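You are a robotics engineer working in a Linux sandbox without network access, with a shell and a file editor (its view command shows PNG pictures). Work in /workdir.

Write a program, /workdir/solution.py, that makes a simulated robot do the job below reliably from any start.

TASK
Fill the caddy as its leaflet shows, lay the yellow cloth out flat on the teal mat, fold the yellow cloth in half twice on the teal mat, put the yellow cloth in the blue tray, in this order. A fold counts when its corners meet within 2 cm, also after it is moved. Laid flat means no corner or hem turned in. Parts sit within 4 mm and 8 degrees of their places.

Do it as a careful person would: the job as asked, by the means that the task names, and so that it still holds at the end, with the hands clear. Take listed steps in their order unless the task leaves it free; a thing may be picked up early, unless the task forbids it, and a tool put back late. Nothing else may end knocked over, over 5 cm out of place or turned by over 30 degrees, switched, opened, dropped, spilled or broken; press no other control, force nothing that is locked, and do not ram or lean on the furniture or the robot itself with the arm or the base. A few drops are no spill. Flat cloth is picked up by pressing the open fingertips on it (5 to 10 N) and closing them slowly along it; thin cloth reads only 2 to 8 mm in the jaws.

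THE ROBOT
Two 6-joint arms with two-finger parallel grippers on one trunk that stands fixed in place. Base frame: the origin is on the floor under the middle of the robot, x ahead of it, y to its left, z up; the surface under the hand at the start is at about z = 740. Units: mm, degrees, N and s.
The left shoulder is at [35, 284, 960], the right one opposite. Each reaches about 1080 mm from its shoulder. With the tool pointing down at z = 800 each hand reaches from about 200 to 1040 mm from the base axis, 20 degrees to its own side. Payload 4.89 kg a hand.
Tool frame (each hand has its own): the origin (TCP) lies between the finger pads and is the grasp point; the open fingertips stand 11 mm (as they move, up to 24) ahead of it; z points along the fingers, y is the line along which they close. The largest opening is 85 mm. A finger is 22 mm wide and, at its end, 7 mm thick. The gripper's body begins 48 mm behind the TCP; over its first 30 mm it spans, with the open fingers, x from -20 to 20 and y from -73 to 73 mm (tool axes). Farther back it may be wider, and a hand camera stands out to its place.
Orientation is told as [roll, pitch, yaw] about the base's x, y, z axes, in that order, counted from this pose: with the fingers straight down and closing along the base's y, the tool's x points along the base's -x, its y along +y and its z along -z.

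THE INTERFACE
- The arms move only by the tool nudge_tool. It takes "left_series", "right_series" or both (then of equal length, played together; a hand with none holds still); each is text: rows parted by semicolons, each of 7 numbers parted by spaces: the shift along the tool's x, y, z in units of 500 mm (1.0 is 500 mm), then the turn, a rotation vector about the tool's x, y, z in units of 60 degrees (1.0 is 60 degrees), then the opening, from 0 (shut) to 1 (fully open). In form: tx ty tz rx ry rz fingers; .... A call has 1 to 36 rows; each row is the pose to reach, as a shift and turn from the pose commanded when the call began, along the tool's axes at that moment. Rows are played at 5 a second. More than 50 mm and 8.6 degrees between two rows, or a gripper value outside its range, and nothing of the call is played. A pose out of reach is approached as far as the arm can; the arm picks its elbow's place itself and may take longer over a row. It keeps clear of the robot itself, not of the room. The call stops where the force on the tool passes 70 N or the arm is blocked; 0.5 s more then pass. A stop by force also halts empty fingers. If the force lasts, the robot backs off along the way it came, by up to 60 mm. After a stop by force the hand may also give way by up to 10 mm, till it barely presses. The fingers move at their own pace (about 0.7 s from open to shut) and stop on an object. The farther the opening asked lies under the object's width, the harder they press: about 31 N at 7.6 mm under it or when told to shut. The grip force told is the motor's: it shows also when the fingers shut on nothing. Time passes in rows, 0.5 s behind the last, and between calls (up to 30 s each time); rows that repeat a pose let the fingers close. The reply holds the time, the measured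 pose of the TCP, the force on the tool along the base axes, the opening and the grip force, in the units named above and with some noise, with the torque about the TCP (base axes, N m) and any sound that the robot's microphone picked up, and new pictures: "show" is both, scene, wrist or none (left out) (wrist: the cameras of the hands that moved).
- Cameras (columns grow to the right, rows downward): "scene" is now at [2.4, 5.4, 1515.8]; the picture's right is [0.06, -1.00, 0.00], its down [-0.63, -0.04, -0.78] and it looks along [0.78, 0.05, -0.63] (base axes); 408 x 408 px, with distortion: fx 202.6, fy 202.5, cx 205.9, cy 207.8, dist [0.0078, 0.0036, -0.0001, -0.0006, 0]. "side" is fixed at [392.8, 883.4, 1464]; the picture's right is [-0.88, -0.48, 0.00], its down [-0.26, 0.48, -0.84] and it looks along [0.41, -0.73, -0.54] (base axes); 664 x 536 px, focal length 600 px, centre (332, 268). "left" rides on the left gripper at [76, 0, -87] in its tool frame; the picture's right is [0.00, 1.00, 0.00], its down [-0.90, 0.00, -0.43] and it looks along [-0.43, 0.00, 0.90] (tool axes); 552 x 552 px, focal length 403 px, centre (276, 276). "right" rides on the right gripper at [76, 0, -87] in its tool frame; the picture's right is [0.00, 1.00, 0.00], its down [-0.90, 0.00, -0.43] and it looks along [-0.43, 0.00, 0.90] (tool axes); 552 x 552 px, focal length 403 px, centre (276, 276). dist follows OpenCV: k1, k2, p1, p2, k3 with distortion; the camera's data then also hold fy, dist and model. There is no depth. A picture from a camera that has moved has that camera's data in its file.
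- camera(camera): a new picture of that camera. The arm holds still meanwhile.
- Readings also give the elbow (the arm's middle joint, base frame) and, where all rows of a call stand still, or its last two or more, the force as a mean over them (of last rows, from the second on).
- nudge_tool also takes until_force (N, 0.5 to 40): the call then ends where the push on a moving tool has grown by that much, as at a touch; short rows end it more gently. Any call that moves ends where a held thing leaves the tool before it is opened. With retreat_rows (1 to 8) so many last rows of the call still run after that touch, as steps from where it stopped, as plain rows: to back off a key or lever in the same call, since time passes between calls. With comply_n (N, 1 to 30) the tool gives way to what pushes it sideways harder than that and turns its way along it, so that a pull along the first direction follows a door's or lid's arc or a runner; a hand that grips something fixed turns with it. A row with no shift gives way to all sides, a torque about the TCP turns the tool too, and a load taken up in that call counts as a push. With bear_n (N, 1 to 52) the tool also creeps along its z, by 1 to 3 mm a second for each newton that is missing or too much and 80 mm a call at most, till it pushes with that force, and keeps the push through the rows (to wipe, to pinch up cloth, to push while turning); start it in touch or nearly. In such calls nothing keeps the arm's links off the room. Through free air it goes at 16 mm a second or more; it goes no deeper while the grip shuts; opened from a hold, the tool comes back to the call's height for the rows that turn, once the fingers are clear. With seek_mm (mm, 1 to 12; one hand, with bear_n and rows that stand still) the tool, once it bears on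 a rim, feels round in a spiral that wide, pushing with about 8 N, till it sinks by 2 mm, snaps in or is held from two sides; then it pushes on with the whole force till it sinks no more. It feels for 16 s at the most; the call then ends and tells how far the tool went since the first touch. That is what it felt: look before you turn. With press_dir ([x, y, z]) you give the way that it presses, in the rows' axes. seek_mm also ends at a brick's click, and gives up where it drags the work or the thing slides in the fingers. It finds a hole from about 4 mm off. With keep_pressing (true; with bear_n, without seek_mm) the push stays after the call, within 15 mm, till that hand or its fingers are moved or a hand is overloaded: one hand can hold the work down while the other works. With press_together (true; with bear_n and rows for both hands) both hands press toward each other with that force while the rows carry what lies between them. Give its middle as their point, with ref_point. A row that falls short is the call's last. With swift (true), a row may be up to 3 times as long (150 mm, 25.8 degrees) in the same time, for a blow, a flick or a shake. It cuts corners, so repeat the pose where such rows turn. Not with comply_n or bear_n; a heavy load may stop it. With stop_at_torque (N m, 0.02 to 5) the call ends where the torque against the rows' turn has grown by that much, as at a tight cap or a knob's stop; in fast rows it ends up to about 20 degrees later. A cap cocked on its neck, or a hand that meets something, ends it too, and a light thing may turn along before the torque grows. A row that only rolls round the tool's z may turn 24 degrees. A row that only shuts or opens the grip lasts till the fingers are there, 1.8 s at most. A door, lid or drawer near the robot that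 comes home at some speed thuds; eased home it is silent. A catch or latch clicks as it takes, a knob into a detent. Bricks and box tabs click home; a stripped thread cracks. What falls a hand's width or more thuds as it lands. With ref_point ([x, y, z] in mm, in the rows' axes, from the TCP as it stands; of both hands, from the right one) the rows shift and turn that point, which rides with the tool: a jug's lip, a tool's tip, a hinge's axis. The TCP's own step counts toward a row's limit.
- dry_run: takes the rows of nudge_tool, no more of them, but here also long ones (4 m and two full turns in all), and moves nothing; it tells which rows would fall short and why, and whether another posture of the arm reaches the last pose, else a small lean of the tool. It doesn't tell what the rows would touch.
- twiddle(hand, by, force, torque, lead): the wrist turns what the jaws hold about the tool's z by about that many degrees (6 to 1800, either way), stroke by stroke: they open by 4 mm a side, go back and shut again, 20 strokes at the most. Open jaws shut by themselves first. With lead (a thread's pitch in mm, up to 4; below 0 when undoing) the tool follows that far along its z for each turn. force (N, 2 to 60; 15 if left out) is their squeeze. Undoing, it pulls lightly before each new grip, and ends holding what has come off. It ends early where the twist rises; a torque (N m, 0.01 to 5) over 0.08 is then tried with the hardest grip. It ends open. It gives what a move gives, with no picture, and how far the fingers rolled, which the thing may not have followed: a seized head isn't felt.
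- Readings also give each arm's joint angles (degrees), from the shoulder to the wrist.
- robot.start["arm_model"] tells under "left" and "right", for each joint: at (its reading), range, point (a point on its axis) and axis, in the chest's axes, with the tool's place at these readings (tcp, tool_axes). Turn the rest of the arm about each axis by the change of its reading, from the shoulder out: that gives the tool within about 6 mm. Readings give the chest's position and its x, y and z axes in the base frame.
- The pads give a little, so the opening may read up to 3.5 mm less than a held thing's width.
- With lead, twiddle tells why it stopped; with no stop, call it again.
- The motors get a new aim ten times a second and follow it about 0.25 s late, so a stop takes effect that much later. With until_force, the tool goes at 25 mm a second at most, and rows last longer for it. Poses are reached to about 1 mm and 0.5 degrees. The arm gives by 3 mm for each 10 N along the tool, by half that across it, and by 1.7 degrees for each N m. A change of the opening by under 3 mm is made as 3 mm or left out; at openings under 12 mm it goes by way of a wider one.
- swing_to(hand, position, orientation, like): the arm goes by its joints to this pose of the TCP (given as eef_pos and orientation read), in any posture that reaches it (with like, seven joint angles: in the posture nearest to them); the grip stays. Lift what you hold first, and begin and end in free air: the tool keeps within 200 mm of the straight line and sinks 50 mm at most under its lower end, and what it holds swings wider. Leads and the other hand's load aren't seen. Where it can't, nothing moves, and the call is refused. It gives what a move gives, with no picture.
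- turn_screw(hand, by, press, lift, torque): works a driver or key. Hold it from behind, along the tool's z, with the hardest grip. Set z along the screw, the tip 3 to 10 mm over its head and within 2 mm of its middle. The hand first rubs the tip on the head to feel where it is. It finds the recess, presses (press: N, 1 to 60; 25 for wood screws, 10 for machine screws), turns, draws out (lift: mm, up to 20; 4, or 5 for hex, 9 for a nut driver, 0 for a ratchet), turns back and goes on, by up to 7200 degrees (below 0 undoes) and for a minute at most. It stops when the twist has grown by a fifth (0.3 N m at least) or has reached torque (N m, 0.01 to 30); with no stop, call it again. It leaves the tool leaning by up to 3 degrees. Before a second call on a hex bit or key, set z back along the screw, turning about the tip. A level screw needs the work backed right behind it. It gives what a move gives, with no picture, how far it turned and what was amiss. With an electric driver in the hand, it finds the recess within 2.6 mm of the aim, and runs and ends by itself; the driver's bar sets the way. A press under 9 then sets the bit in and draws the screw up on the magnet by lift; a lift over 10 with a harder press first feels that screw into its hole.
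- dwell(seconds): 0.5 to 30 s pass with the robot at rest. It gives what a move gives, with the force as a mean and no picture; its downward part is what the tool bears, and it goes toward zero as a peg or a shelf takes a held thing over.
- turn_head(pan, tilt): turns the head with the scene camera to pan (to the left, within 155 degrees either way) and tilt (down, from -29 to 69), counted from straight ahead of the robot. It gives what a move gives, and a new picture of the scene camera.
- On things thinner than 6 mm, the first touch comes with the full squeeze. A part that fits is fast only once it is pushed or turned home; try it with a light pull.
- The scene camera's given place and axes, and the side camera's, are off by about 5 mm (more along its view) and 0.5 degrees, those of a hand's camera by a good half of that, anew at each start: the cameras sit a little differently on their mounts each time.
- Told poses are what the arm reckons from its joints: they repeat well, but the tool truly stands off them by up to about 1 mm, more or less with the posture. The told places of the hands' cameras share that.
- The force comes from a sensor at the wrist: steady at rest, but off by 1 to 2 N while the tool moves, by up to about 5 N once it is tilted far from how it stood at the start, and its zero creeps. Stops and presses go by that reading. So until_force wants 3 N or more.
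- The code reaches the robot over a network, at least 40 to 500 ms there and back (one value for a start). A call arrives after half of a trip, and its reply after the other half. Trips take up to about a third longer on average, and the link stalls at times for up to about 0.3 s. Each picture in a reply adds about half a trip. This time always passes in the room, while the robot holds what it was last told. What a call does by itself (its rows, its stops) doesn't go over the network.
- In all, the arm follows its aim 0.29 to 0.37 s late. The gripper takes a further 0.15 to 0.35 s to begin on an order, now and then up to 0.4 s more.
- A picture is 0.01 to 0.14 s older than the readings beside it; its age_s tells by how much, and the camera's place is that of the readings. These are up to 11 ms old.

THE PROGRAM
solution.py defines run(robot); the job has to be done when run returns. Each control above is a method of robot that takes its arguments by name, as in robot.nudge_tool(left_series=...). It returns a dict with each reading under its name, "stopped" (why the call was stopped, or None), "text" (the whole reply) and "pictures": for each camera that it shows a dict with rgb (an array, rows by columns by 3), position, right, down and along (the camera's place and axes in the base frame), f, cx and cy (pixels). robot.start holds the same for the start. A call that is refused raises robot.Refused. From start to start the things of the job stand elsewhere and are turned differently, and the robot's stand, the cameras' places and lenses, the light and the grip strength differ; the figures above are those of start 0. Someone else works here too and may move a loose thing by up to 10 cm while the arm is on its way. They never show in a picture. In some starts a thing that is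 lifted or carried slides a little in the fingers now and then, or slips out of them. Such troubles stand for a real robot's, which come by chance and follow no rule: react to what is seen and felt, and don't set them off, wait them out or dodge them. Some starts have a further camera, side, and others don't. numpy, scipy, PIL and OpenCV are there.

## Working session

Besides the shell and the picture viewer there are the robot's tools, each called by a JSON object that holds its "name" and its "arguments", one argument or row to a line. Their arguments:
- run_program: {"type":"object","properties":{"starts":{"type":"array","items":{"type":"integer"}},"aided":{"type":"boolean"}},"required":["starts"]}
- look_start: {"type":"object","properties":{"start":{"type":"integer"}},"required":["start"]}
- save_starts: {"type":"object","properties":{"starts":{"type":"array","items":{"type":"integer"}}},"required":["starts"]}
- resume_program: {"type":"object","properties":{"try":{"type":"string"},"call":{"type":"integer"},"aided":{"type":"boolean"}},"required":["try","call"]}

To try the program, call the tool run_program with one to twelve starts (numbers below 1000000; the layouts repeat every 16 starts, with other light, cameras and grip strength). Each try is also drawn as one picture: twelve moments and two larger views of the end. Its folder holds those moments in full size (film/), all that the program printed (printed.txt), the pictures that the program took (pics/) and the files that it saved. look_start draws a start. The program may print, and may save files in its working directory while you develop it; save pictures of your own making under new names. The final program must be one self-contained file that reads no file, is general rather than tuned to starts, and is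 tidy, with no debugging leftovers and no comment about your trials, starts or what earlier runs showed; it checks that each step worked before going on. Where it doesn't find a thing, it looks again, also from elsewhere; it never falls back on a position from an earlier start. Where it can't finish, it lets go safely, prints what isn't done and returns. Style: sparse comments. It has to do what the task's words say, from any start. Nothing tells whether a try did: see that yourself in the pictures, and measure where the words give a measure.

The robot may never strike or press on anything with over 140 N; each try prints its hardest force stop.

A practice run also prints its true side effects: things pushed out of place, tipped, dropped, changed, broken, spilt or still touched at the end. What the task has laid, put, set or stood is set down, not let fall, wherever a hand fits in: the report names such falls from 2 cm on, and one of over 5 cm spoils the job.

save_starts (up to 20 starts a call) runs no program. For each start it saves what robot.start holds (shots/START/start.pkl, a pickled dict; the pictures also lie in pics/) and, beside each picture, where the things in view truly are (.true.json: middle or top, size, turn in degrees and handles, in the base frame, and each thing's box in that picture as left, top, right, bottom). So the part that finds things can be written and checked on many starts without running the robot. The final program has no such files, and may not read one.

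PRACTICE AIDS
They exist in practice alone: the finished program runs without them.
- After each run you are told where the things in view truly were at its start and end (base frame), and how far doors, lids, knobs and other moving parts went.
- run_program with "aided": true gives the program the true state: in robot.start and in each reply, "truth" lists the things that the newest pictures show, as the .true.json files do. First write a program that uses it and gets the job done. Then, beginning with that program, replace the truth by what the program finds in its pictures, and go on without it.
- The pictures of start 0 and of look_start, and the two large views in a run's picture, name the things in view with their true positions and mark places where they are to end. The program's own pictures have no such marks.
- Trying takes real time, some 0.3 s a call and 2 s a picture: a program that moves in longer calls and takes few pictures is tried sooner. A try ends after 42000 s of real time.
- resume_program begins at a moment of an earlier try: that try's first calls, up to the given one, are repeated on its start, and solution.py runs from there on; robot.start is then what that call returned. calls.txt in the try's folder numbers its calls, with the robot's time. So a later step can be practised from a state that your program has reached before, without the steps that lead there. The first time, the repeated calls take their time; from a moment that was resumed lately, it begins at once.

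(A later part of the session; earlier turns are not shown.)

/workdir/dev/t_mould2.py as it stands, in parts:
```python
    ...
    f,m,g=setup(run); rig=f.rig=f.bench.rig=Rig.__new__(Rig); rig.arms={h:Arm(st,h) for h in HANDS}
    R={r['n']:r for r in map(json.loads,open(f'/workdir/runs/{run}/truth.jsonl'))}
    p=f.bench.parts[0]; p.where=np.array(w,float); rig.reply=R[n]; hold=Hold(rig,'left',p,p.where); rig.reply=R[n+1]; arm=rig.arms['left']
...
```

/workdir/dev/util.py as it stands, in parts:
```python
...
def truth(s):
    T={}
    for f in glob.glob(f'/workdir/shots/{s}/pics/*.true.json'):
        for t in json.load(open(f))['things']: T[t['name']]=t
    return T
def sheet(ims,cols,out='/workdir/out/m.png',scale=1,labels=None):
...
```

{"name": "run_program", "arguments": {
  "starts": [59,61,68,69,70,71,72,73,74,75,76,77]
}}

```text
start 59: the program ran to its end; ended at 1468 s after 601 calls; force stops 0; side effects: none; picture: runs/064_start59/film.png
truly, at the start (base frame, mm): pouring caddy middle [874.0, 144.0, 762.0], turned 143.0 degrees; three-well mould middle [943.0, -182.0, 750.0], turned -42.0 degrees; pink silicone cup middle [784.0, -338.0, 773.0], turned 67.0 degrees; pink mica pot middle [784.0, -256.0, 762.0], turned 27.0 degrees; pink stirring rod middle [630.0, 22.0, 800.0], turned -5.0 degrees; white silicone cup middle [872.0, -64.0, 773.0], turned 111.0 degrees; white mica pot middle [771.0, -146.0, 762.0], turned 103.0 degrees; white stirring rod middle [635.0, 78.0, 800.0], turned -5.0 degrees; yellow cloth middle [1008.0, -530.0, 767.0], its own corners [[928.0, -543.0, 749.0], [989.0, -647.0, 748.0], [1004.0, -607.0, 780.0], [997.0, -400.0, 741.0]], 21% lying open; teal mat top [820.0, -200.0, 742.0], turned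 -90.0 degrees; pour tray top [730.0, -535.0, 744.0], turned -90.0 degrees; rod block middle [633.0, 50.0, 757.0], turned -95.0 degrees; blue tray middle [730.0, -535.0, 751.0], turned -90.0 degrees
truly, at the end (base frame, mm): pouring caddy middle [874.0, 144.0, 762.0], turned 143.0 degrees; three-well mould middle [902.0, 181.0, 760.0], turned 144.0 degrees; pink silicone cup middle [912.0, 63.0, 783.0], turned 91.0 degrees; pink mica pot middle [970.0, 131.0, 772.0], turned 61.0 degrees; pink stirring rod middle [863.0, 90.0, 807.0], turned 18.0 degrees; white silicone cup middle [786.0, 157.0, 783.0], turned 124.0 degrees; white mica pot middle [833.0, 233.0, 772.0], turned 127.0 degrees; white stirring rod middle [825.0, 118.0, 807.0], turned 28.0 degrees; yellow cloth middle [730.0, -532.0, 748.0], its own corners [[805.0, -463.0, 747.0], [803.0, -467.0, 749.0], [796.0, -455.0, 745.0], [802.0, -466.0, 746.0]], 27% lying open; teal mat top [820.0, -200.0, 742.0], turned -90.0 degrees; pour tray top [730.0, -535.0, 744.0], turned -90.0 degrees; blue tray middle [730.0, -535.0, 751.0], turned -90.0 degrees; rod block middle [636.0, 51.0, 757.0], turned -92.0 degrees

start 61: the program ran to its end; ended at 862 s after 348 calls; force stops 0; side effects: none; picture: runs/064_start61/film.png
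truly, at the start (base frame, mm): pouring caddy middle [886.0, 447.0, 762.0], turned -160.0 degrees; three-well mould middle [793.0, -15.0, 750.0], turned 20.0 degrees; pink silicone cup middle [831.0, 171.0, 773.0], turned 139.0 degrees; pink mica pot middle [658.0, 106.0, 762.0], turned -159.0 degrees; pink stirring rod middle [658.0, 333.0, 800.0], turned 21.0 degrees; white silicone cup middle [937.0, 131.0, 773.0], turned -99.0 degrees; white mica pot middle [703.0, 209.0, 762.0], turned -118.0 degrees; white stirring rod middle [637.0, 385.0, 800.0], turned 21.0 degrees; yellow cloth middle [985.0, -227.0, 764.0], its own corners [[918.0, -233.0, 741.0], [997.0, -319.0, 745.0], [968.0, -317.0, 741.0], [972.0, -110.0, 741.0]], 20% lying open; teal mat top [820.0, 100.0, 742.0], turned -90.0 degrees; pour tray top [730.0, -235.0, 744.0], turned -90.0 degrees; rod block middle [648.0, 359.0, 757.0], turned -69.0 degrees; blue tray middle [730.0, -235.0, 751.0], turned -90.0 degrees
truly, at the end (base frame, mm): pouring caddy middle [886.0, 447.0, 762.0], turned -160.0 degrees; three-well mould middle [871.0, 491.0, 760.0], turned -160.0 degrees; pink silicone cup middle [974.0, 434.0, 783.0], turned 159.0 degrees; pink mica pot middle [952.0, 520.0, 772.0], turned -118.0 degrees; pink stirring rod middle [926.0, 408.0, 807.0], turned 84.0 degrees; white silicone cup middle [827.0, 382.0, 783.0], turned -79.0 degrees; white mica pot middle [790.0, 463.0, 772.0], turned -98.0 degrees; white stirring rod middle [881.0, 392.0, 807.0], turned 91.0 degrees; yellow cloth middle [728.0, -237.0, 746.0], its own corners [[800.0, -306.0, 745.0], [796.0, -307.0, 745.0], [800.0, -305.0, 747.0], [802.0, -305.0, 746.0]], 27% lying open; teal mat top [820.0, 100.0, 742.0],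 turned -90.0 degrees; pour tray top [730.0, -235.0, 744.0], turned -90.0 degrees; rod block middle [648.0, 359.0, 757.0], turned -69.0 degrees; blue tray middle [730.0, -235.0, 751.0], turned -90.0 degrees

start 68: the program ran to its end; ended at 814 s after 360 calls; force stops 0; side effects: none; picture: runs/064_start68/film.png
truly, at the start (base frame, mm): pouring caddy middle [876.0, 397.0, 762.0], turned -30.0 degrees; three-well mould middle [870.0, 27.0, 750.0], turned 90.0 degrees; pink silicone cup middle [750.0, 107.0, 773.0], turned -6.0 degrees; pink mica pot middle [736.0, -65.0, 762.0], turned 111.0 degrees; pink stirring rod middle [673.0, 272.0, 800.0], turned 5.0 degrees; white silicone cup middle [656.0, 150.0, 773.0], turned -59.0 degrees; white mica pot middle [900.0, 182.0, 762.0], turned 57.0 degrees; white stirring rod middle [669.0, 328.0, 800.0], turned 5.0 degrees; yellow cloth middle [992.0, -373.0, 761.0], its own corners [[938.0, -397.0, 747.0], [1024.0, -474.0, 755.0], [1074.0, -416.0, 786.0], [963.0, -240.0, 741.0]], 25% lying open; teal mat top [820.0, 0.0, 742.0], turned -90.0 degrees; pour tray top [730.0, -335.0, 744.0], turned -90.0 degrees; blue tray middle [730.0, -335.0, 751.0], turned -90.0 degrees; rod block middle [671.0, 300.0, 757.0], turned -85.0 degrees
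truly, at the end (base frame, mm): pouring caddy middle [876.0, 397.0, 762.0], turned -30.0 degrees; three-well mould middle [853.0, 356.0, 760.0], turned -30.0 degrees; pink silicone cup middle [830.0, 472.0, 783.0], turned 14.0 degrees; pink mica pot middle [778.0, 399.0, 772.0], turned 142.0 degrees; pink stirring rod middle [880.0, 451.0, 807.0], turned -63.0 degrees; white silicone cup middle [965.0, 393.0, 783.0], turned -41.0 degrees; white mica pot middle [926.0, 312.0, 772.0], turned 67.0 degrees; white stirring rod middle [922.0, 428.0, 807.0], turned -85.0 degrees; yellow cloth middle [727.0, -337.0, 747.0], its own corners [[800.0, -406.0, 745.0], [802.0, -402.0, 745.0], [795.0, -407.0, 745.0], [798.0, -406.0, 748.0]], 27% lying open; teal mat top [820.0, 0.0, 742.0], turned -90.0 degrees; pour tray top [730.0, -335.0, 744.0], turned -90.0 degrees; rod block middle [671.0, 300.0, 757.0], turned -85.0 degrees; blue tray middle [730.0, -335.0, 751.0], turned -90.0 degrees

start 69: the program ran to its end; ended at 961 s after 424 calls; force stops 0; side effects: none; picture: runs/064_start69/film.png
truly, at the start (base frame, mm): pouring caddy middle [894.0, 521.0, 762.0], turned 104.0 degrees; three-well mould middle [755.0, 160.0, 750.0], turned -10.0 degrees; pink silicone cup middle [707.0, 57.0, 773.0], turned -32.0 degrees; pink mica pot middle [969.0, 168.0, 762.0], turned 134.0 degrees; pink stirring rod middle [652.0, 350.0, 800.0], turned -8.0 degrees; white silicone cup middle [799.0, -57.0, 773.0], turned -155.0 degrees; white mica pot middle [705.0, 236.0, 762.0], turned 54.0 degrees; white stirring rod middle [660.0, 406.0, 800.0], turned -8.0 degrees; yellow cloth middle [975.0, -199.0, 758.0], its own corners [[913.0, -185.0,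 741.0], [937.0, -309.0, 741.0], [969.0, -299.0, 741.0], [1067.0, -85.0, 741.0]], 31% lying open; teal mat top [820.0, 100.0, 742.0], turned -90.0 degrees; pour tray top [730.0, -235.0, 744.0], turned -90.0 degrees; rod block middle [656.0, 378.0, 757.0], turned -98.0 degrees; blue tray middle [730.0, -235.0, 751.0], turned -90.0 degrees
truly, at the end (base frame, mm): pouring caddy middle [894.0, 521.0, 762.0], turned 104.0 degrees; three-well mould middle [939.0, 532.0, 760.0], turned 103.0 degrees; pink silicone cup middle [873.0, 436.0, 783.0], turned -37.0 degrees; pink mica pot middle [961.0, 450.0, 772.0], turned 108.0 degrees; pink stirring rod middle [851.0, 486.0, 807.0], turned -4.0 degrees; white silicone cup middle [834.0, 587.0, 783.0], turned -81.0 degrees; white mica pot middle [919.0, 616.0, 772.0], turned 128.0 degrees; white stirring rod middle [840.0, 532.0, 807.0], turned 6.0 degrees; yellow cloth middle [726.0, -237.0, 747.0], its own corners [[793.0, -310.0, 745.0], [791.0, -309.0, 754.0], [798.0, -308.0, 747.0], [793.0, -306.0, 746.0]], 26% lying open; teal mat top [820.0, 100.0, 742.0], turned -90.0 degrees; pour tray top [730.0, -235.0, 744.0], turned -90.0 degrees; rod block middle [656.0, 378.0, 757.0], turned -98.0 degrees; blue tray middle [730.0, -235.0, 751.0], turned -90.0 degrees

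start 70: the program ran to its end; ended at 424 s after 206 calls; force stops 0; side effects: none; picture: runs/064_start70/film.png
truly, at the start (base frame, mm): pouring caddy middle [906.0, 602.0, 762.0], turned -97.0 degrees; three-well mould middle [874.0, 244.0, 750.0], turned -80.0 degrees; pink silicone cup middle [783.0, 276.0, 773.0], turned 179.0 degrees; pink mica pot middle [906.0, 110.0, 762.0], turned -49.0 degrees; pink stirring rod middle [685.0, 500.0, 800.0], turned -28.0 degrees; white silicone cup middle [688.0, 347.0, 773.0], turned -108.0 degrees; white mica pot middle [723.0, 63.0, 762.0], turned -12.0 degrees; white stirring rod middle [712.0, 550.0, 800.0], turned -28.0 degrees; yellow cloth middle [959.0, -151.0, 762.0], its own corners [[894.0, -136.0, 741.0], [931.0, -242.0, 756.0], [1002.0, -158.0, 767.0], [1000.0, -22.0, 741.0]], 25% lying open; teal mat top [820.0, 200.0, 742.0], turned -90.0 degrees; pour tray top [730.0, -135.0, 744.0], turned -90.0 degrees; rod block middle [698.0, 525.0, 757.0], turned -118.0 degrees; blue tray middle [730.0, -135.0, 751.0], turned -90.0 degrees
truly, at the end (base frame, mm): pouring caddy middle [907.0, 609.0, 762.0], turned -97.0 degrees; three-well mould middle [860.0, 614.0, 760.0], turned -97.0 degrees; pink silicone cup middle [690.0, 69.0, 767.0], turned 83.0 degrees; pink mica pot middle [871.0, 700.0, 772.0], turned 11.0 degrees; pink stirring rod middle [685.0, 500.0, 800.0], turned -28.0 degrees; white silicone cup middle [938.0, 526.0, 783.0], turned -85.0 degrees; white mica pot middle [849.0, 529.0, 772.0], turned 45.0 degrees; white stirring rod middle [712.0, 550.0, 800.0], turned -28.0 degrees; yellow cloth middle [959.0, -151.0, 762.0], its own corners [[894.0, -136.0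, 741.0], [931.0, -242.0, 756.0], [1002.0, -158.0, 767.0], [1000.0, -22.0, 741.0]], 25% lying open; teal mat top [820.0, 200.0, 742.0], turned -90.0 degrees; pour tray top [730.0, -135.0, 744.0], turned -90.0 degrees; rod block middle [698.0, 525.0, 757.0], turned -118.0 degrees; blue tray middle [730.0, -135.0, 751.0], turned -90.0 degrees
Stopped: the pink cup is nowhere to be seen. Not done: the pink cup is not in the caddy; the white rod is not in the caddy; the pink rod is not in the caddy; the cloth is not laid flat; it is not folded once; it is not folded twice; it is not in the tray

start 71: the program ran to its end; ended at 884 s after 329 calls; force stops 0; side effects: none; picture: runs/064_start71/film.png
truly, at the start (base frame, mm): pouring caddy middle [879.0, 517.0, 762.0], turned 165.0 degrees; three-well mould middle [808.0, -54.0, 750.0], turned -15.0 degrees; pink silicone cup middle [690.0, 229.0, 773.0], turned 69.0 degrees; pink mica pot middle [920.0, 185.0, 762.0], turned 30.0 degrees; pink stirring rod middle [651.0, 403.0, 800.0], turned -15.0 degrees; white silicone cup middle [761.0, 112.0, 773.0], turned -66.0 degrees; white mica pot middle [865.0, 99.0, 762.0], turned 176.0 degrees; white stirring rod middle [665.0, 457.0, 800.0], turned -15.0 degrees; yellow cloth middle [971.0, -245.0, 762.0], its own corners [[905.0, -247.0, 753.0], [953.0, -346.0, 748.0], [910.0, -248.0, 756.0], [1039.0, -139.0, 741.0]], 21% lying open; teal mat top [820.0, 100.0, 742.0], turned -90.0 degrees; pour tray top [730.0, -235.0, 744.0], turned -90.0 degrees; rod block middle [658.0, 430.0, 757.0], turned -105.0 degrees; blue tray middle [730.0, -235.0, 751.0], turned -90.0 degrees
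truly, at the end (base frame, mm): pouring caddy middle [879.0, 517.0, 762.0], turned 165.0 degrees; three-well mould middle [891.0, 562.0, 760.0], turned 165.0 degrees; pink silicone cup middle [943.0, 457.0, 783.0], turned 84.0 degrees; pink mica pot middle [974.0, 541.0, 772.0], turned 55.0 degrees; pink stirring rod middle [889.0, 462.0, 807.0], turned 0.0 degrees; white silicone cup middle [793.0, 496.0, 783.0], turned -40.0 degrees; white mica pot middle [807.0, 584.0, 772.0], turned -159.0 degrees; white stirring rod middle [842.0, 474.0, 807.0], turned 0.0 degrees; yellow cloth middle [726.0, -237.0, 746.0], its own corners [[795.0, -306.0, 745.0], [800.0, -302.0, 745.0], [803.0, -304.0, 746.0], [796.0, -306.0, 748.0]], 26% lying open; teal mat top [820.0, 100.0, 742.0], turned -90.0 degrees; pour tray top [730.0, -235.0, 744.0], turned -90.0 degrees; rod block middle [658.0, 430.0, 757.0], turned -105.0 degrees; blue tray middle [730.0, -235.0, 751.0], turned -90.0 degrees

start 72: the program ran to its end; ended at 844 s after 367 calls; force stops 0; side effects: none; picture: runs/064_start72/film.png
truly, at the start (base frame, mm): pouring caddy middle [869.0, 429.0, 762.0], turned 25.0 degrees; three-well mould middle [798.0, 189.0, 750.0], turned 57.0 degrees; pink silicone cup middle [678.0, 8.0, 773.0], turned -138.0 degrees; pink mica pot middle [901.0, 15.0, 762.0], turned -165.0 degrees; pink stirring rod middle [659.0, 371.0, 800.0], turned -9.0 degrees; white silicone cup middle [646.0, 181.0, 773.0], turned 12.0 degrees; white mica pot middle [792.0, 15.0, 762.0], turned 128.0 degrees; white stirring rod middle [667.0, 426.0, 800.0], turned -9.0 degrees; yellow cloth middle [955.0, -251.0, 757.0], its own corners [[892.0, -263.0, 741.0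], [957.0, -366.0, 741.0], [973.0, -349.0, 762.0], [1005.0, -122.0, 742.0]], 31% lying open; teal mat top [820.0, 50.0, 742.0], turned -90.0 degrees; pour tray top [730.0, -285.0, 744.0], turned -90.0 degrees; blue tray middle [730.0, -285.0, 751.0], turned -90.0 degrees; rod block middle [663.0, 398.0, 757.0], turned -99.0 degrees
truly, at the end (base frame, mm): pouring caddy middle [869.0, 429.0, 762.0], turned 25.0 degrees; three-well mould middle [889.0, 387.0, 760.0], turned 25.0 degrees; pink silicone cup middle [781.0, 435.0, 783.0], turned -103.0 degrees; pink mica pot middle [811.0, 351.0, 772.0], turned -139.0 degrees; pink stirring rod middle [826.0, 464.0, 807.0], turned -33.0 degrees; white silicone cup middle [922.0, 500.0, 783.0], turned 38.0 degrees; white mica pot middle [967.0, 423.0, 772.0], turned 153.0 degrees; white stirring rod middle [870.0, 485.0, 807.0], turned -43.0 degrees; yellow cloth middle [730.0, -289.0, 746.0], its own corners [[798.0, -361.0, 746.0], [795.0, -364.0, 745.0], [796.0, -362.0, 747.0], [800.0, -360.0, 747.0]], 26% lying open; teal mat top [820.0, 50.0, 742.0], turned -90.0 degrees; pour tray top [730.0, -285.0, 744.0], turned -90.0 degrees; rod block middle [663.0, 398.0, 757.0], turned -99.0 degrees; blue tray middle [730.0, -285.0, 751.0], turned -90.0 degrees

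start 73: the program ran to its end; ended at 796 s after 346 calls; force stops 0; side effects: none; picture: runs/064_start73/film.png
truly, at the start (base frame, mm): pouring caddy middle [871.0, 410.0, 762.0], turned 151.0 degrees; three-well mould middle [885.0, -43.0, 750.0], turned -154.0 degrees; pink silicone cup middle [823.0, 49.0, 773.0], turned -89.0 degrees; pink mica pot middle [836.0, 208.0, 762.0], turned -71.0 degrees; pink stirring rod middle [677.0, 318.0, 800.0], turned 17.0 degrees; white silicone cup middle [763.0, -40.0, 773.0], turned -80.0 degrees; white mica pot middle [896.0, 91.0, 762.0], turned 126.0 degrees; white stirring rod middle [661.0, 372.0, 800.0], turned 17.0 degrees; yellow cloth middle [960.0, -227.0, 759.0], its own corners [[908.0, -252.0, 744.0], [992.0, -316.0, 742.0], [963.0, -274.0, 775.0], [976.0, -96.0, 741.0]], 27% lying open; teal mat top [820.0, 100.0, 742.0], turned -90.0 degrees; pour tray top [730.0, -235.0, 744.0], turned -90.0 degrees; rod block middle [669.0, 345.0, 757.0], turned -73.0 degrees; blue tray middle [730.0, -235.0, 751.0], turned -90.0 degrees
truly, at the end (base frame, mm): pouring caddy middle [871.0, 410.0, 762.0], turned 151.0 degrees; three-well mould middle [893.0, 452.0, 760.0], turned 151.0 degrees; pink silicone cup middle [919.0, 336.0, 783.0], turned -68.0 degrees; pink mica pot middle [969.0, 410.0, 772.0], turned -60.0 degrees; pink stirring rod middle [867.0, 355.0, 807.0], turned 28.0 degrees; white silicone cup middle [782.0, 412.0, 783.0], turned -49.0 degrees; white mica pot middle [818.0, 493.0, 772.0], turned 137.0 degrees; white stirring rod middle [825.0, 378.0, 807.0], turned 38.0 degrees; yellow cloth middle [727.0, -239.0, 746.0], its own corners [[797.0, -312.0,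 747.0], [794.0, -310.0, 745.0], [799.0, -307.0, 746.0], [801.0, -307.0, 747.0]], 26% lying open; teal mat top [820.0, 100.0, 742.0], turned -90.0 degrees; pour tray top [730.0, -235.0, 744.0], turned -90.0 degrees; rod block middle [669.0, 345.0, 757.0], turned -73.0 degrees; blue tray middle [730.0, -235.0, 751.0], turned -90.0 degrees

start 74: the program ran to its end; ended at 276 s after 131 calls; force stops 0; side effects: none; picture: runs/064_start74/film.png
truly, at the start (base frame, mm): pouring caddy middle [911.0, 379.0, 762.0], turned -98.0 degrees; three-well mould middle [624.0, -85.0, 750.0], turned -128.0 degrees; pink silicone cup middle [897.0, -70.0, 773.0], turned -158.0 degrees; pink mica pot middle [830.0, 149.0, 762.0], turned 12.0 degrees; pink stirring rod middle [684.0, 283.0, 800.0], turned 15.0 degrees; white silicone cup middle [740.0, -137.0, 773.0], turned -103.0 degrees; white mica pot middle [758.0, -47.0, 762.0], turned -63.0 degrees; white stirring rod middle [669.0, 338.0, 800.0], turned 15.0 degrees; yellow cloth middle [938.0, -380.0, 765.0], its own corners [[866.0, -401.0, 742.0], [942.0, -492.0, 746.0], [889.0, -453.0, 769.0], [926.0, -274.0, 741.0]], 21% lying open; teal mat top [820.0, 0.0, 742.0], turned -90.0 degrees; pour tray top [730.0, -335.0, 744.0], turned -90.0 degrees; blue tray middle [730.0, -335.0, 751.0], turned -90.0 degrees; rod block middle [676.0, 311.0, 757.0], turned -75.0 degrees
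truly, at the end (base frame, mm): pouring caddy middle [911.0, 379.0, 762.0], turned -98.0 degrees; three-well mould middle [866.0, 386.0, 760.0], turned -97.0 degrees; pink silicone cup middle [963.0, 450.0, 783.0], turned -86.0 degrees; pink mica pot middle [876.0, 470.0, 772.0], turned 75.0 degrees; pink stirring rod middle [684.0, 283.0, 800.0], turned 15.0 degrees; white silicone cup middle [943.0, 296.0, 783.0], turned -41.0 degrees; white mica pot middle [854.0, 300.0, 772.0], turned 46.0 degrees; white stirring rod middle [922.0, 354.0, 807.0], turned 124.0 degrees; yellow cloth middle [938.0, -380.0, 765.0], its own corners [[866.0, -401.0, 742.0], [942.0, -492.0, 746.0], [889.0, -453.0, 769.0], [926.0, -274.0, 741.0]], 21% lying open; teal mat top [820.0, 0.0, 742.0], turned -90.0 degrees; pour tray top [730.0, -335.0, 744.0], turned -90.0 degrees; rod block middle [677.0, 310.0, 757.0], turned -75.0 degrees; blue tray middle [730.0, -335.0, 751.0], turned -90.0 degrees
Stopped: the white rod is nowhere to be seen. Not done: the white rod is not in the caddy; the pink rod is not in the caddy; the cloth is not laid flat; it is not folded once; it is not folded twice; it is not in the tray

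start 75: the program ran to its end; ended at 309 s after 142 calls; force stops 0; side effects: none; picture: runs/064_start75/film.png
truly, at the start (base frame, mm): pouring caddy middle [874.0, 144.0, 762.0], turned 143.0 degrees; three-well mould middle [943.0, -182.0, 750.0], turned -42.0 degrees; pink silicone cup middle [784.0, -338.0, 773.0], turned 67.0 degrees; pink mica pot middle [784.0, -256.0, 762.0], turned 27.0 degrees; pink stirring rod middle [630.0, 22.0, 800.0], turned -5.0 degrees; white silicone cup middle [872.0, -64.0, 773.0], turned 111.0 degrees; white mica pot middle [771.0, -146.0, 762.0], turned 103.0 degrees; white stirring rod middle [635.0, 78.0, 800.0], turned -5.0 degrees; yellow cloth middle [1008.0, -530.0, 767.0], its own corners [[928.0, -543.0, 749.0], [989.0, -647.0, 748.0], [1004.0, -607.0, 780.0], [997.0, -400.0, 741.0]], 21% lying open; teal mat top [820.0, -200.0, 742.0], turned -90.0 degrees; pour tray top [730.0, -535.0, 744.0], turned -90.0 degrees; rod block middle [633.0, 50.0, 757.0], turned -95.0 degrees; blue tray middle [730.0, -535.0, 751.0], turned -90.0 degrees
truly, at the end (base frame, mm): pouring caddy middle [874.0, 144.0, 762.0], turned 143.0 degrees; three-well mould middle [902.0, 182.0, 760.0], turned 144.0 degrees; pink silicone cup middle [896.0, 60.0, 787.0], turned 84.0 degrees; pink mica pot middle [970.0, 131.0, 772.0], turned 60.0 degrees; pink stirring rod middle [630.0, 22.0, 800.0], turned -5.0 degrees; white silicone cup middle [786.0, 157.0, 783.0], turned 124.0 degrees; white mica pot middle [833.0, 233.0, 772.0], turned 126.0 degrees; white stirring rod middle [635.0, 78.0, 800.0], turned -5.0 degrees; yellow cloth middle [1008.0, -530.0, 767.0], its own corners [[928.0, -543.0,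 749.0], [989.0, -647.0, 748.0], [1004.0, -607.0, 780.0], [997.0, -400.0, 741.0]], 21% lying open; teal mat top [820.0, -200.0, 742.0], turned -90.0 degrees; pour tray top [730.0, -535.0, 744.0], turned -90.0 degrees; blue tray middle [730.0, -535.0, 751.0], turned -90.0 degrees; rod block middle [633.0, 50.0, 757.0], turned -95.0 degrees
Stopped: the pink cup is nowhere to be seen. Not done: the pink cup is not in the caddy; the white rod is not in the caddy; the pink rod is not in the caddy; the cloth is not laid flat; it is not folded once; it is not folded twice; it is not in the tray

start 76: the program ran to its end; ended at 997 s after 431 calls; force stops 0; side effects: none; picture: runs/064_start76/film.png
truly, at the start (base frame, mm): pouring caddy middle [889.0, 602.0, 762.0], turned 113.0 degrees; three-well mould middle [864.0, 256.0, 750.0], turned 130.0 degrees; pink silicone cup middle [755.0, 335.0, 773.0], turned -108.0 degrees; pink mica pot middle [757.0, 64.0, 762.0], turned 136.0 degrees; pink stirring rod middle [675.0, 451.0, 800.0], turned -3.0 degrees; white silicone cup middle [638.0, 193.0, 773.0], turned 22.0 degrees; white mica pot middle [764.0, 219.0, 762.0], turned 32.0 degrees; white stirring rod middle [678.0, 507.0, 800.0], turned -3.0 degrees; yellow cloth middle [1006.0, -96.0, 763.0], its own corners [[933.0, -108.0, 741.0], [1002.0, -208.0, 748.0], [972.0, -177.0, 767.0], [1030.0, 46.0, 745.0]], 23% lying open; teal mat top [820.0, 200.0, 742.0], turned -90.0 degrees; pour tray top [730.0, -135.0, 744.0], turned -90.0 degrees; rod block middle [676.0, 479.0, 757.0], turned -93.0 degrees; blue tray middle [730.0, -135.0, 751.0], turned -90.0 degrees
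truly, at the end (base frame, mm): pouring caddy middle [889.0, 602.0, 762.0], turned 113.0 degrees; three-well mould middle [932.0, 620.0, 760.0], turned 113.0 degrees; pink silicone cup middle [880.0, 514.0, 783.0], turned -125.0 degrees; pink mica pot middle [966.0, 541.0, 772.0], turned 128.0 degrees; pink stirring rod middle [852.0, 560.0, 807.0], turned -12.0 degrees; white silicone cup middle [819.0, 658.0, 783.0], turned 91.0 degrees; white mica pot middle [898.0, 700.0, 772.0], turned 127.0 degrees; white stirring rod middle [833.0, 604.0, 807.0], turned -20.0 degrees; yellow cloth middle [725.0, -138.0, 746.0], its own corners [[797.0, -210.0, 745.0], [788.0, -212.0, 745.0], [794.0, -210.0, 749.0], [795.0, -208.0, 747.0]], 25% lying open; teal mat top [820.0, 200.0, 742.0], turned -90.0 degrees; pour tray top [730.0, -135.0, 744.0], turned -90.0 degrees; rod block middle [676.0, 478.0, 757.0], turned -93.0 degrees; blue tray middle [730.0, -135.0, 751.0], turned -90.0 degrees

start 77: the program ran to its end; ended at 982 s after 383 calls; force stops 0; side effects: none; picture: runs/064_start77/film.png
truly, at the start (base frame, mm): pouring caddy middle [886.0, 447.0, 762.0], turned -160.0 degrees; three-well mould middle [793.0, -15.0, 750.0], turned 20.0 degrees; pink silicone cup middle [831.0, 171.0, 773.0], turned 139.0 degrees; pink mica pot middle [658.0, 106.0, 762.0], turned -159.0 degrees; pink stirring rod middle [658.0, 333.0, 800.0], turned 21.0 degrees; white silicone cup middle [937.0, 131.0, 773.0], turned -99.0 degrees; white mica pot middle [703.0, 209.0, 762.0], turned -118.0 degrees; white stirring rod middle [637.0, 385.0, 800.0], turned 21.0 degrees; yellow cloth middle [985.0, -227.0, 764.0], its own corners [[918.0, -233.0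, 741.0], [997.0, -319.0, 745.0], [968.0, -317.0, 741.0], [972.0, -110.0, 741.0]], 20% lying open; teal mat top [820.0, 100.0, 742.0], turned -90.0 degrees; pour tray top [730.0, -235.0, 744.0], turned -90.0 degrees; rod block middle [648.0, 359.0, 757.0], turned -69.0 degrees; blue tray middle [730.0, -235.0, 751.0], turned -90.0 degrees
truly, at the end (base frame, mm): pouring caddy middle [886.0, 447.0, 762.0], turned -160.0 degrees; three-well mould middle [870.0, 491.0, 760.0], turned -160.0 degrees; pink silicone cup middle [974.0, 434.0, 783.0], turned 159.0 degrees; pink mica pot middle [952.0, 521.0, 772.0], turned -121.0 degrees; pink stirring rod middle [927.0, 408.0, 807.0], turned 81.0 degrees; white silicone cup middle [827.0, 382.0, 783.0], turned -79.0 degrees; white mica pot middle [790.0, 462.0, 772.0], turned -107.0 degrees; white stirring rod middle [881.0, 393.0, 807.0], turned 91.0 degrees; yellow cloth middle [729.0, -238.0, 746.0], its own corners [[798.0, -310.0, 745.0], [800.0, -307.0, 745.0], [801.0, -310.0, 746.0], [799.0, -309.0, 750.0]], 26% lying open; teal mat top [820.0, 100.0, 742.0], turned -90.0 degrees; pour tray top [730.0, -235.0, 744.0], turned -90.0 degrees; rod block middle [648.0, 359.0, 757.0], turned -69.0 degrees; blue tray middle [730.0, -235.0, 751.0], turned -90.0 degrees
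```

```bash
cd /workdir; for s in 70 74 75; do echo "== $s"; awk '/bring (pink cup|white rod)/{p=1} p' runs/064_start$s/log.txt | grep -v '^ \|^<' | sed 's/ [0-9]*s [0-9]*r\]/]/; s/ | *$//; s/; the commanded.*//' | uniq -f1 | cut -c1-130 | tail -42; done; grep -c "LOST\|left the tool" runs/064_*/log.txt | tr '\n' ' '; grep -h "SETBACK\|ROOM" runs/064_*/log.txt | cut -c1-100
```

```text
== 70
[145] bring pink cup left True 9 0 402 [783.9 275.2 744 0 ]
[149] fallen ((1.16), [771.3, 460.7, 742 , 463.3, 0 , 0 ])
[149] found pink cup True [771.3 460.7 742 463.3]
[153] astray (0.6, None)
[153] fallen (0.0, None)
[155] fallen ((1.39), [771.7, 457.4, 742 , 103.5, 0 , 0 ])
[155] found pink cup True [771.7 457.4 742 103.5]
[155] bring up pink cup False left [771.7 457.4 773.9 103.5 -0 0 ] [691.1 68.3 744 180 ] 180.0
[159] gripped 41.9 7.3 None
[160] lifted 41.9 6.5 None
[161] stopped stopped in row 20 (left hand): the held thing left the tool
[161] LOST [731.1 263.2 781 -38.3 0.1 0.1]
[163] fallen ((1.23), [766.2, 284.9, 744 , 346.8, 0 , 0 ])
[163] found pink cup True [766.2 284.9 744 346.8]
[165] fallen ((1.25), [766.8, 285.1, 744 , 346.3, 0 , 0 ])
[165] found pink cup True [766.8 285.1 744 346.3]
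[165] bring up pink cup False left [766.8 285.1 775.9 -13.7 -0 0 ] [691.1 68.3 744 180 ] 180.0
[169] gripped 41.9 7.4 None
[170] lifted 41.9 6.6 None
[173] carried 41.9 6.5
[175] down [0.4 -0.1 -0.2] [-0.2 0.1 1.6]
[179] fallen (0.0, None)
[205] Traceback (most recent call last):
[206] DONE
== 74
[79] bring pink cup left True 17 330 402 [899.1 -70.8 741.9 0 ]
[81] seen [-0.7 0.1 0 0 ]
[84] gripped 42.5 11.4 None
[85] lifted 42.5 11.2 None
[87] carried 42.5 11.3
[87] hold 0.93 [-0.2 0.4 0 0 0 0 ]
[87] caddy [-0.1 0.3 0 0 ] [1 1]
[89] down [0.3 -0.3 0.1] [1.5 -0.3 0.8]
[92] confirm True [0.2 -0.2 0 0 ]
[92] bring white rod left True -9 20 502 [670.1 337.3 744.9 0 ]
[94] seen [-0.2 -0.2 0 0 ]
[97] gripped 9.0 32.8 None
[98] lifted 9.0 32.3 None
[99] stopped stopped in row 18 (left hand): the held thing left the tool
[99] LOST [948.3 356.1 807.3 142.6 0.1 0.1]
[103] fallen (0.0, None)
[130] Traceback (most recent call last):
[131] DONE
== 75
[94] bring pink cup right True 25 0 383 [784.2 -339.8 742 0 ]
[97] seen [-1 2.7 0 0 ]
[100] gripped 42.3 11.8 None
[101] lifted 42.3 11.1 None
[102] stopped stopped in row 24 (right hand): the held thing left the tool
[105] confirm False [-5.1 -4.1 0 0 ]
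[105] bring pink cup left True 9 343 343 [904.8 60 752 143.2]
[112] astray (0.6, None)
[112] fallen (0.0, None)
[141] Traceback (most recent call last):
[142] DONE
runs/064_start59/log.txt:0 runs/064_start61/log.txt:0 runs/064_start68/log.txt:2 runs/064_start69/log.txt:0 runs/064_start70/log.txt:2 runs/064_start71/log.txt:0 runs/064_start72/log.txt:0 runs/064_start73/log.txt:0 runs/064_start74/log.txt:2 runs/064_start75/log.txt:1 runs/064_start76/log.txt:0 runs/064_start77/log.txt:0 [217 518s 848r] @@ROOM | 
[390 946s 1930r] @@SETBACK the cloth does not open out | 
[407 989s 1981r] @@SETBACK the fingers shut on nothing | 
[135 277s 265r] @@SETBACK the fingers shut on nothing | 
[174 384s 532r] @@ROOM | 
[176 427s 557r] @@ROOM | 
```

```bash
cd /workdir && grep -h "bring\|stopped\|LOST\|found\|confirm\|CADDY\|gripped" runs/064_start70/log.txt | sed 's/ [0-9]*s [0-9]*r\]/]/; s/ | *$//; s/; the commanded.*//' | cut -c1-110 | head -44; echo; grep -h -B3 -A3 "left the tool" runs/064_start68/log.txt | cut -c1-110; cd dev; python3 - <<'E'
from util import *
def near(run,n):
    R=[json.loads(l) for l in open(f'/workdir/runs/{run}/truth.jsonl')]; cams=[r['n'] for r in R if 'cam' in r]
    f=[x for x in sorted(glob.glob(f'/workdir/runs/{run}/pics/*.png')) if '/000_' not in x]; return f[cams.index(n)]
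L=[('064_start70',179),('064_start70',181),('064_start74',103),('064_start74',105),('064_start75',105),('064_start75',112)]
F=[]
for r,n in L:
    for k in (0,1,-1,2):
        try: F.append(near(r,n+k)); break
        except ValueError: pass
sheet(F,3,scale=.8,labels=[f[-26:-4] for f in F])
E
```

```text
[27] bring purple mould left True 9 460 443 [874.6 242.1 744 279.8]
[32] gripped 46.1 14.8 None
[40] confirm True [-0.4 -0.3 0 0 ]
[40] bring white pot left True 0 340 413 [724.2 61.3 744 0 ]
[45] gripped 41.6 18.3 None
[72] bring white pot left True 0 340 413 [691.1 68.3 744 0 ]
[76] found white pot True [690.3 75 744 340.7]
[78] found white pot True [690.3 74.7 744 341.6]
[78] bring up white pot False left [690.3 74.7 771.5 -18.4 -0 0 ] [691.1 68.3 744 180 ] 180.0
[82] gripped 41.6 18.4 None
[91] found white pot True [693.6 67.6 744 179 ]
[91] bring up white pot True left [677.1 67.9 769.8 179 -45 0 ] [691.1 68.3 744 0 ] 340.0
[96] gripped 41.6 18.6 None
[104] bring white pot left True 0 340 413 [691.1 68.3 744 0 ]
[106] bring white pot left True 0 340 413 [714.3 61.4 744 0 ]
[111] gripped 41.6 18.2 None
[119] confirm True [-0.2 -0.4 0 0 ]
[119] bring pink pot left True 0 350 412 [907.5 107.7 744 0 ]
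[124] gripped 41.9 18.5 None
[132] confirm True [0.2 0.2 0 0 ]
[132] bring white cup left True 0 10 393 [688.3 345.7 744 0 ]
[137] gripped 42.8 10.3 None
[145] confirm True [-0.2 0.2 0 0 ]
[145] bring pink cup left True 9 0 402 [783.9 275.2 744 0 ]
[149] found pink cup True [771.3 460.7 742 463.3]
[155] found pink cup True [771.7 457.4 742 103.5]
[155] bring up pink cup False left [771.7 457.4 773.9 103.5 -0 0 ] [691.1 68.3 744 180 ] 180.0
[159] gripped 41.9 7.3 None
[161] stopped stopped in row 20 (left hand): the held thing left the tool
[161] LOST [731.1 263.2 781 -38.3 0.1 0.1]
[163] found pink cup True [766.2 284.9 744 346.8]
[165] found pink cup True [766.8 285.1 744 346.3]
[165] bring up pink cup False left [766.8 285.1 775.9 -13.7 -0 0 ] [691.1 68.3 744 180 ] 180.0
[169] gripped 41.9 7.4 None

[43 91s 66r] bring purple mould left True 0 90 331 [870.2 28.2 743.1 90.1] | 
[45 96s 70r] seen [-0.2 -2.2 0 0.7] | 
[48 103s 74r] gripped 46.0 17.6 None | 
[49 105s 76r] lifted 40.8 0.1 stopped in row 4 (left hand): the held thing left the tool; the commanded pose i
[49 105s 76r] LOST [870.5 26.1 769.2 90.8 0 -0.1] | 
[51 109s 81r] found purple mould False [871.2 26.9 743.1 92.3] | 
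[51 109s 81r] bring purple mould left True 0 92 331 [871.2 26.9 743.1 92.3] | 
```

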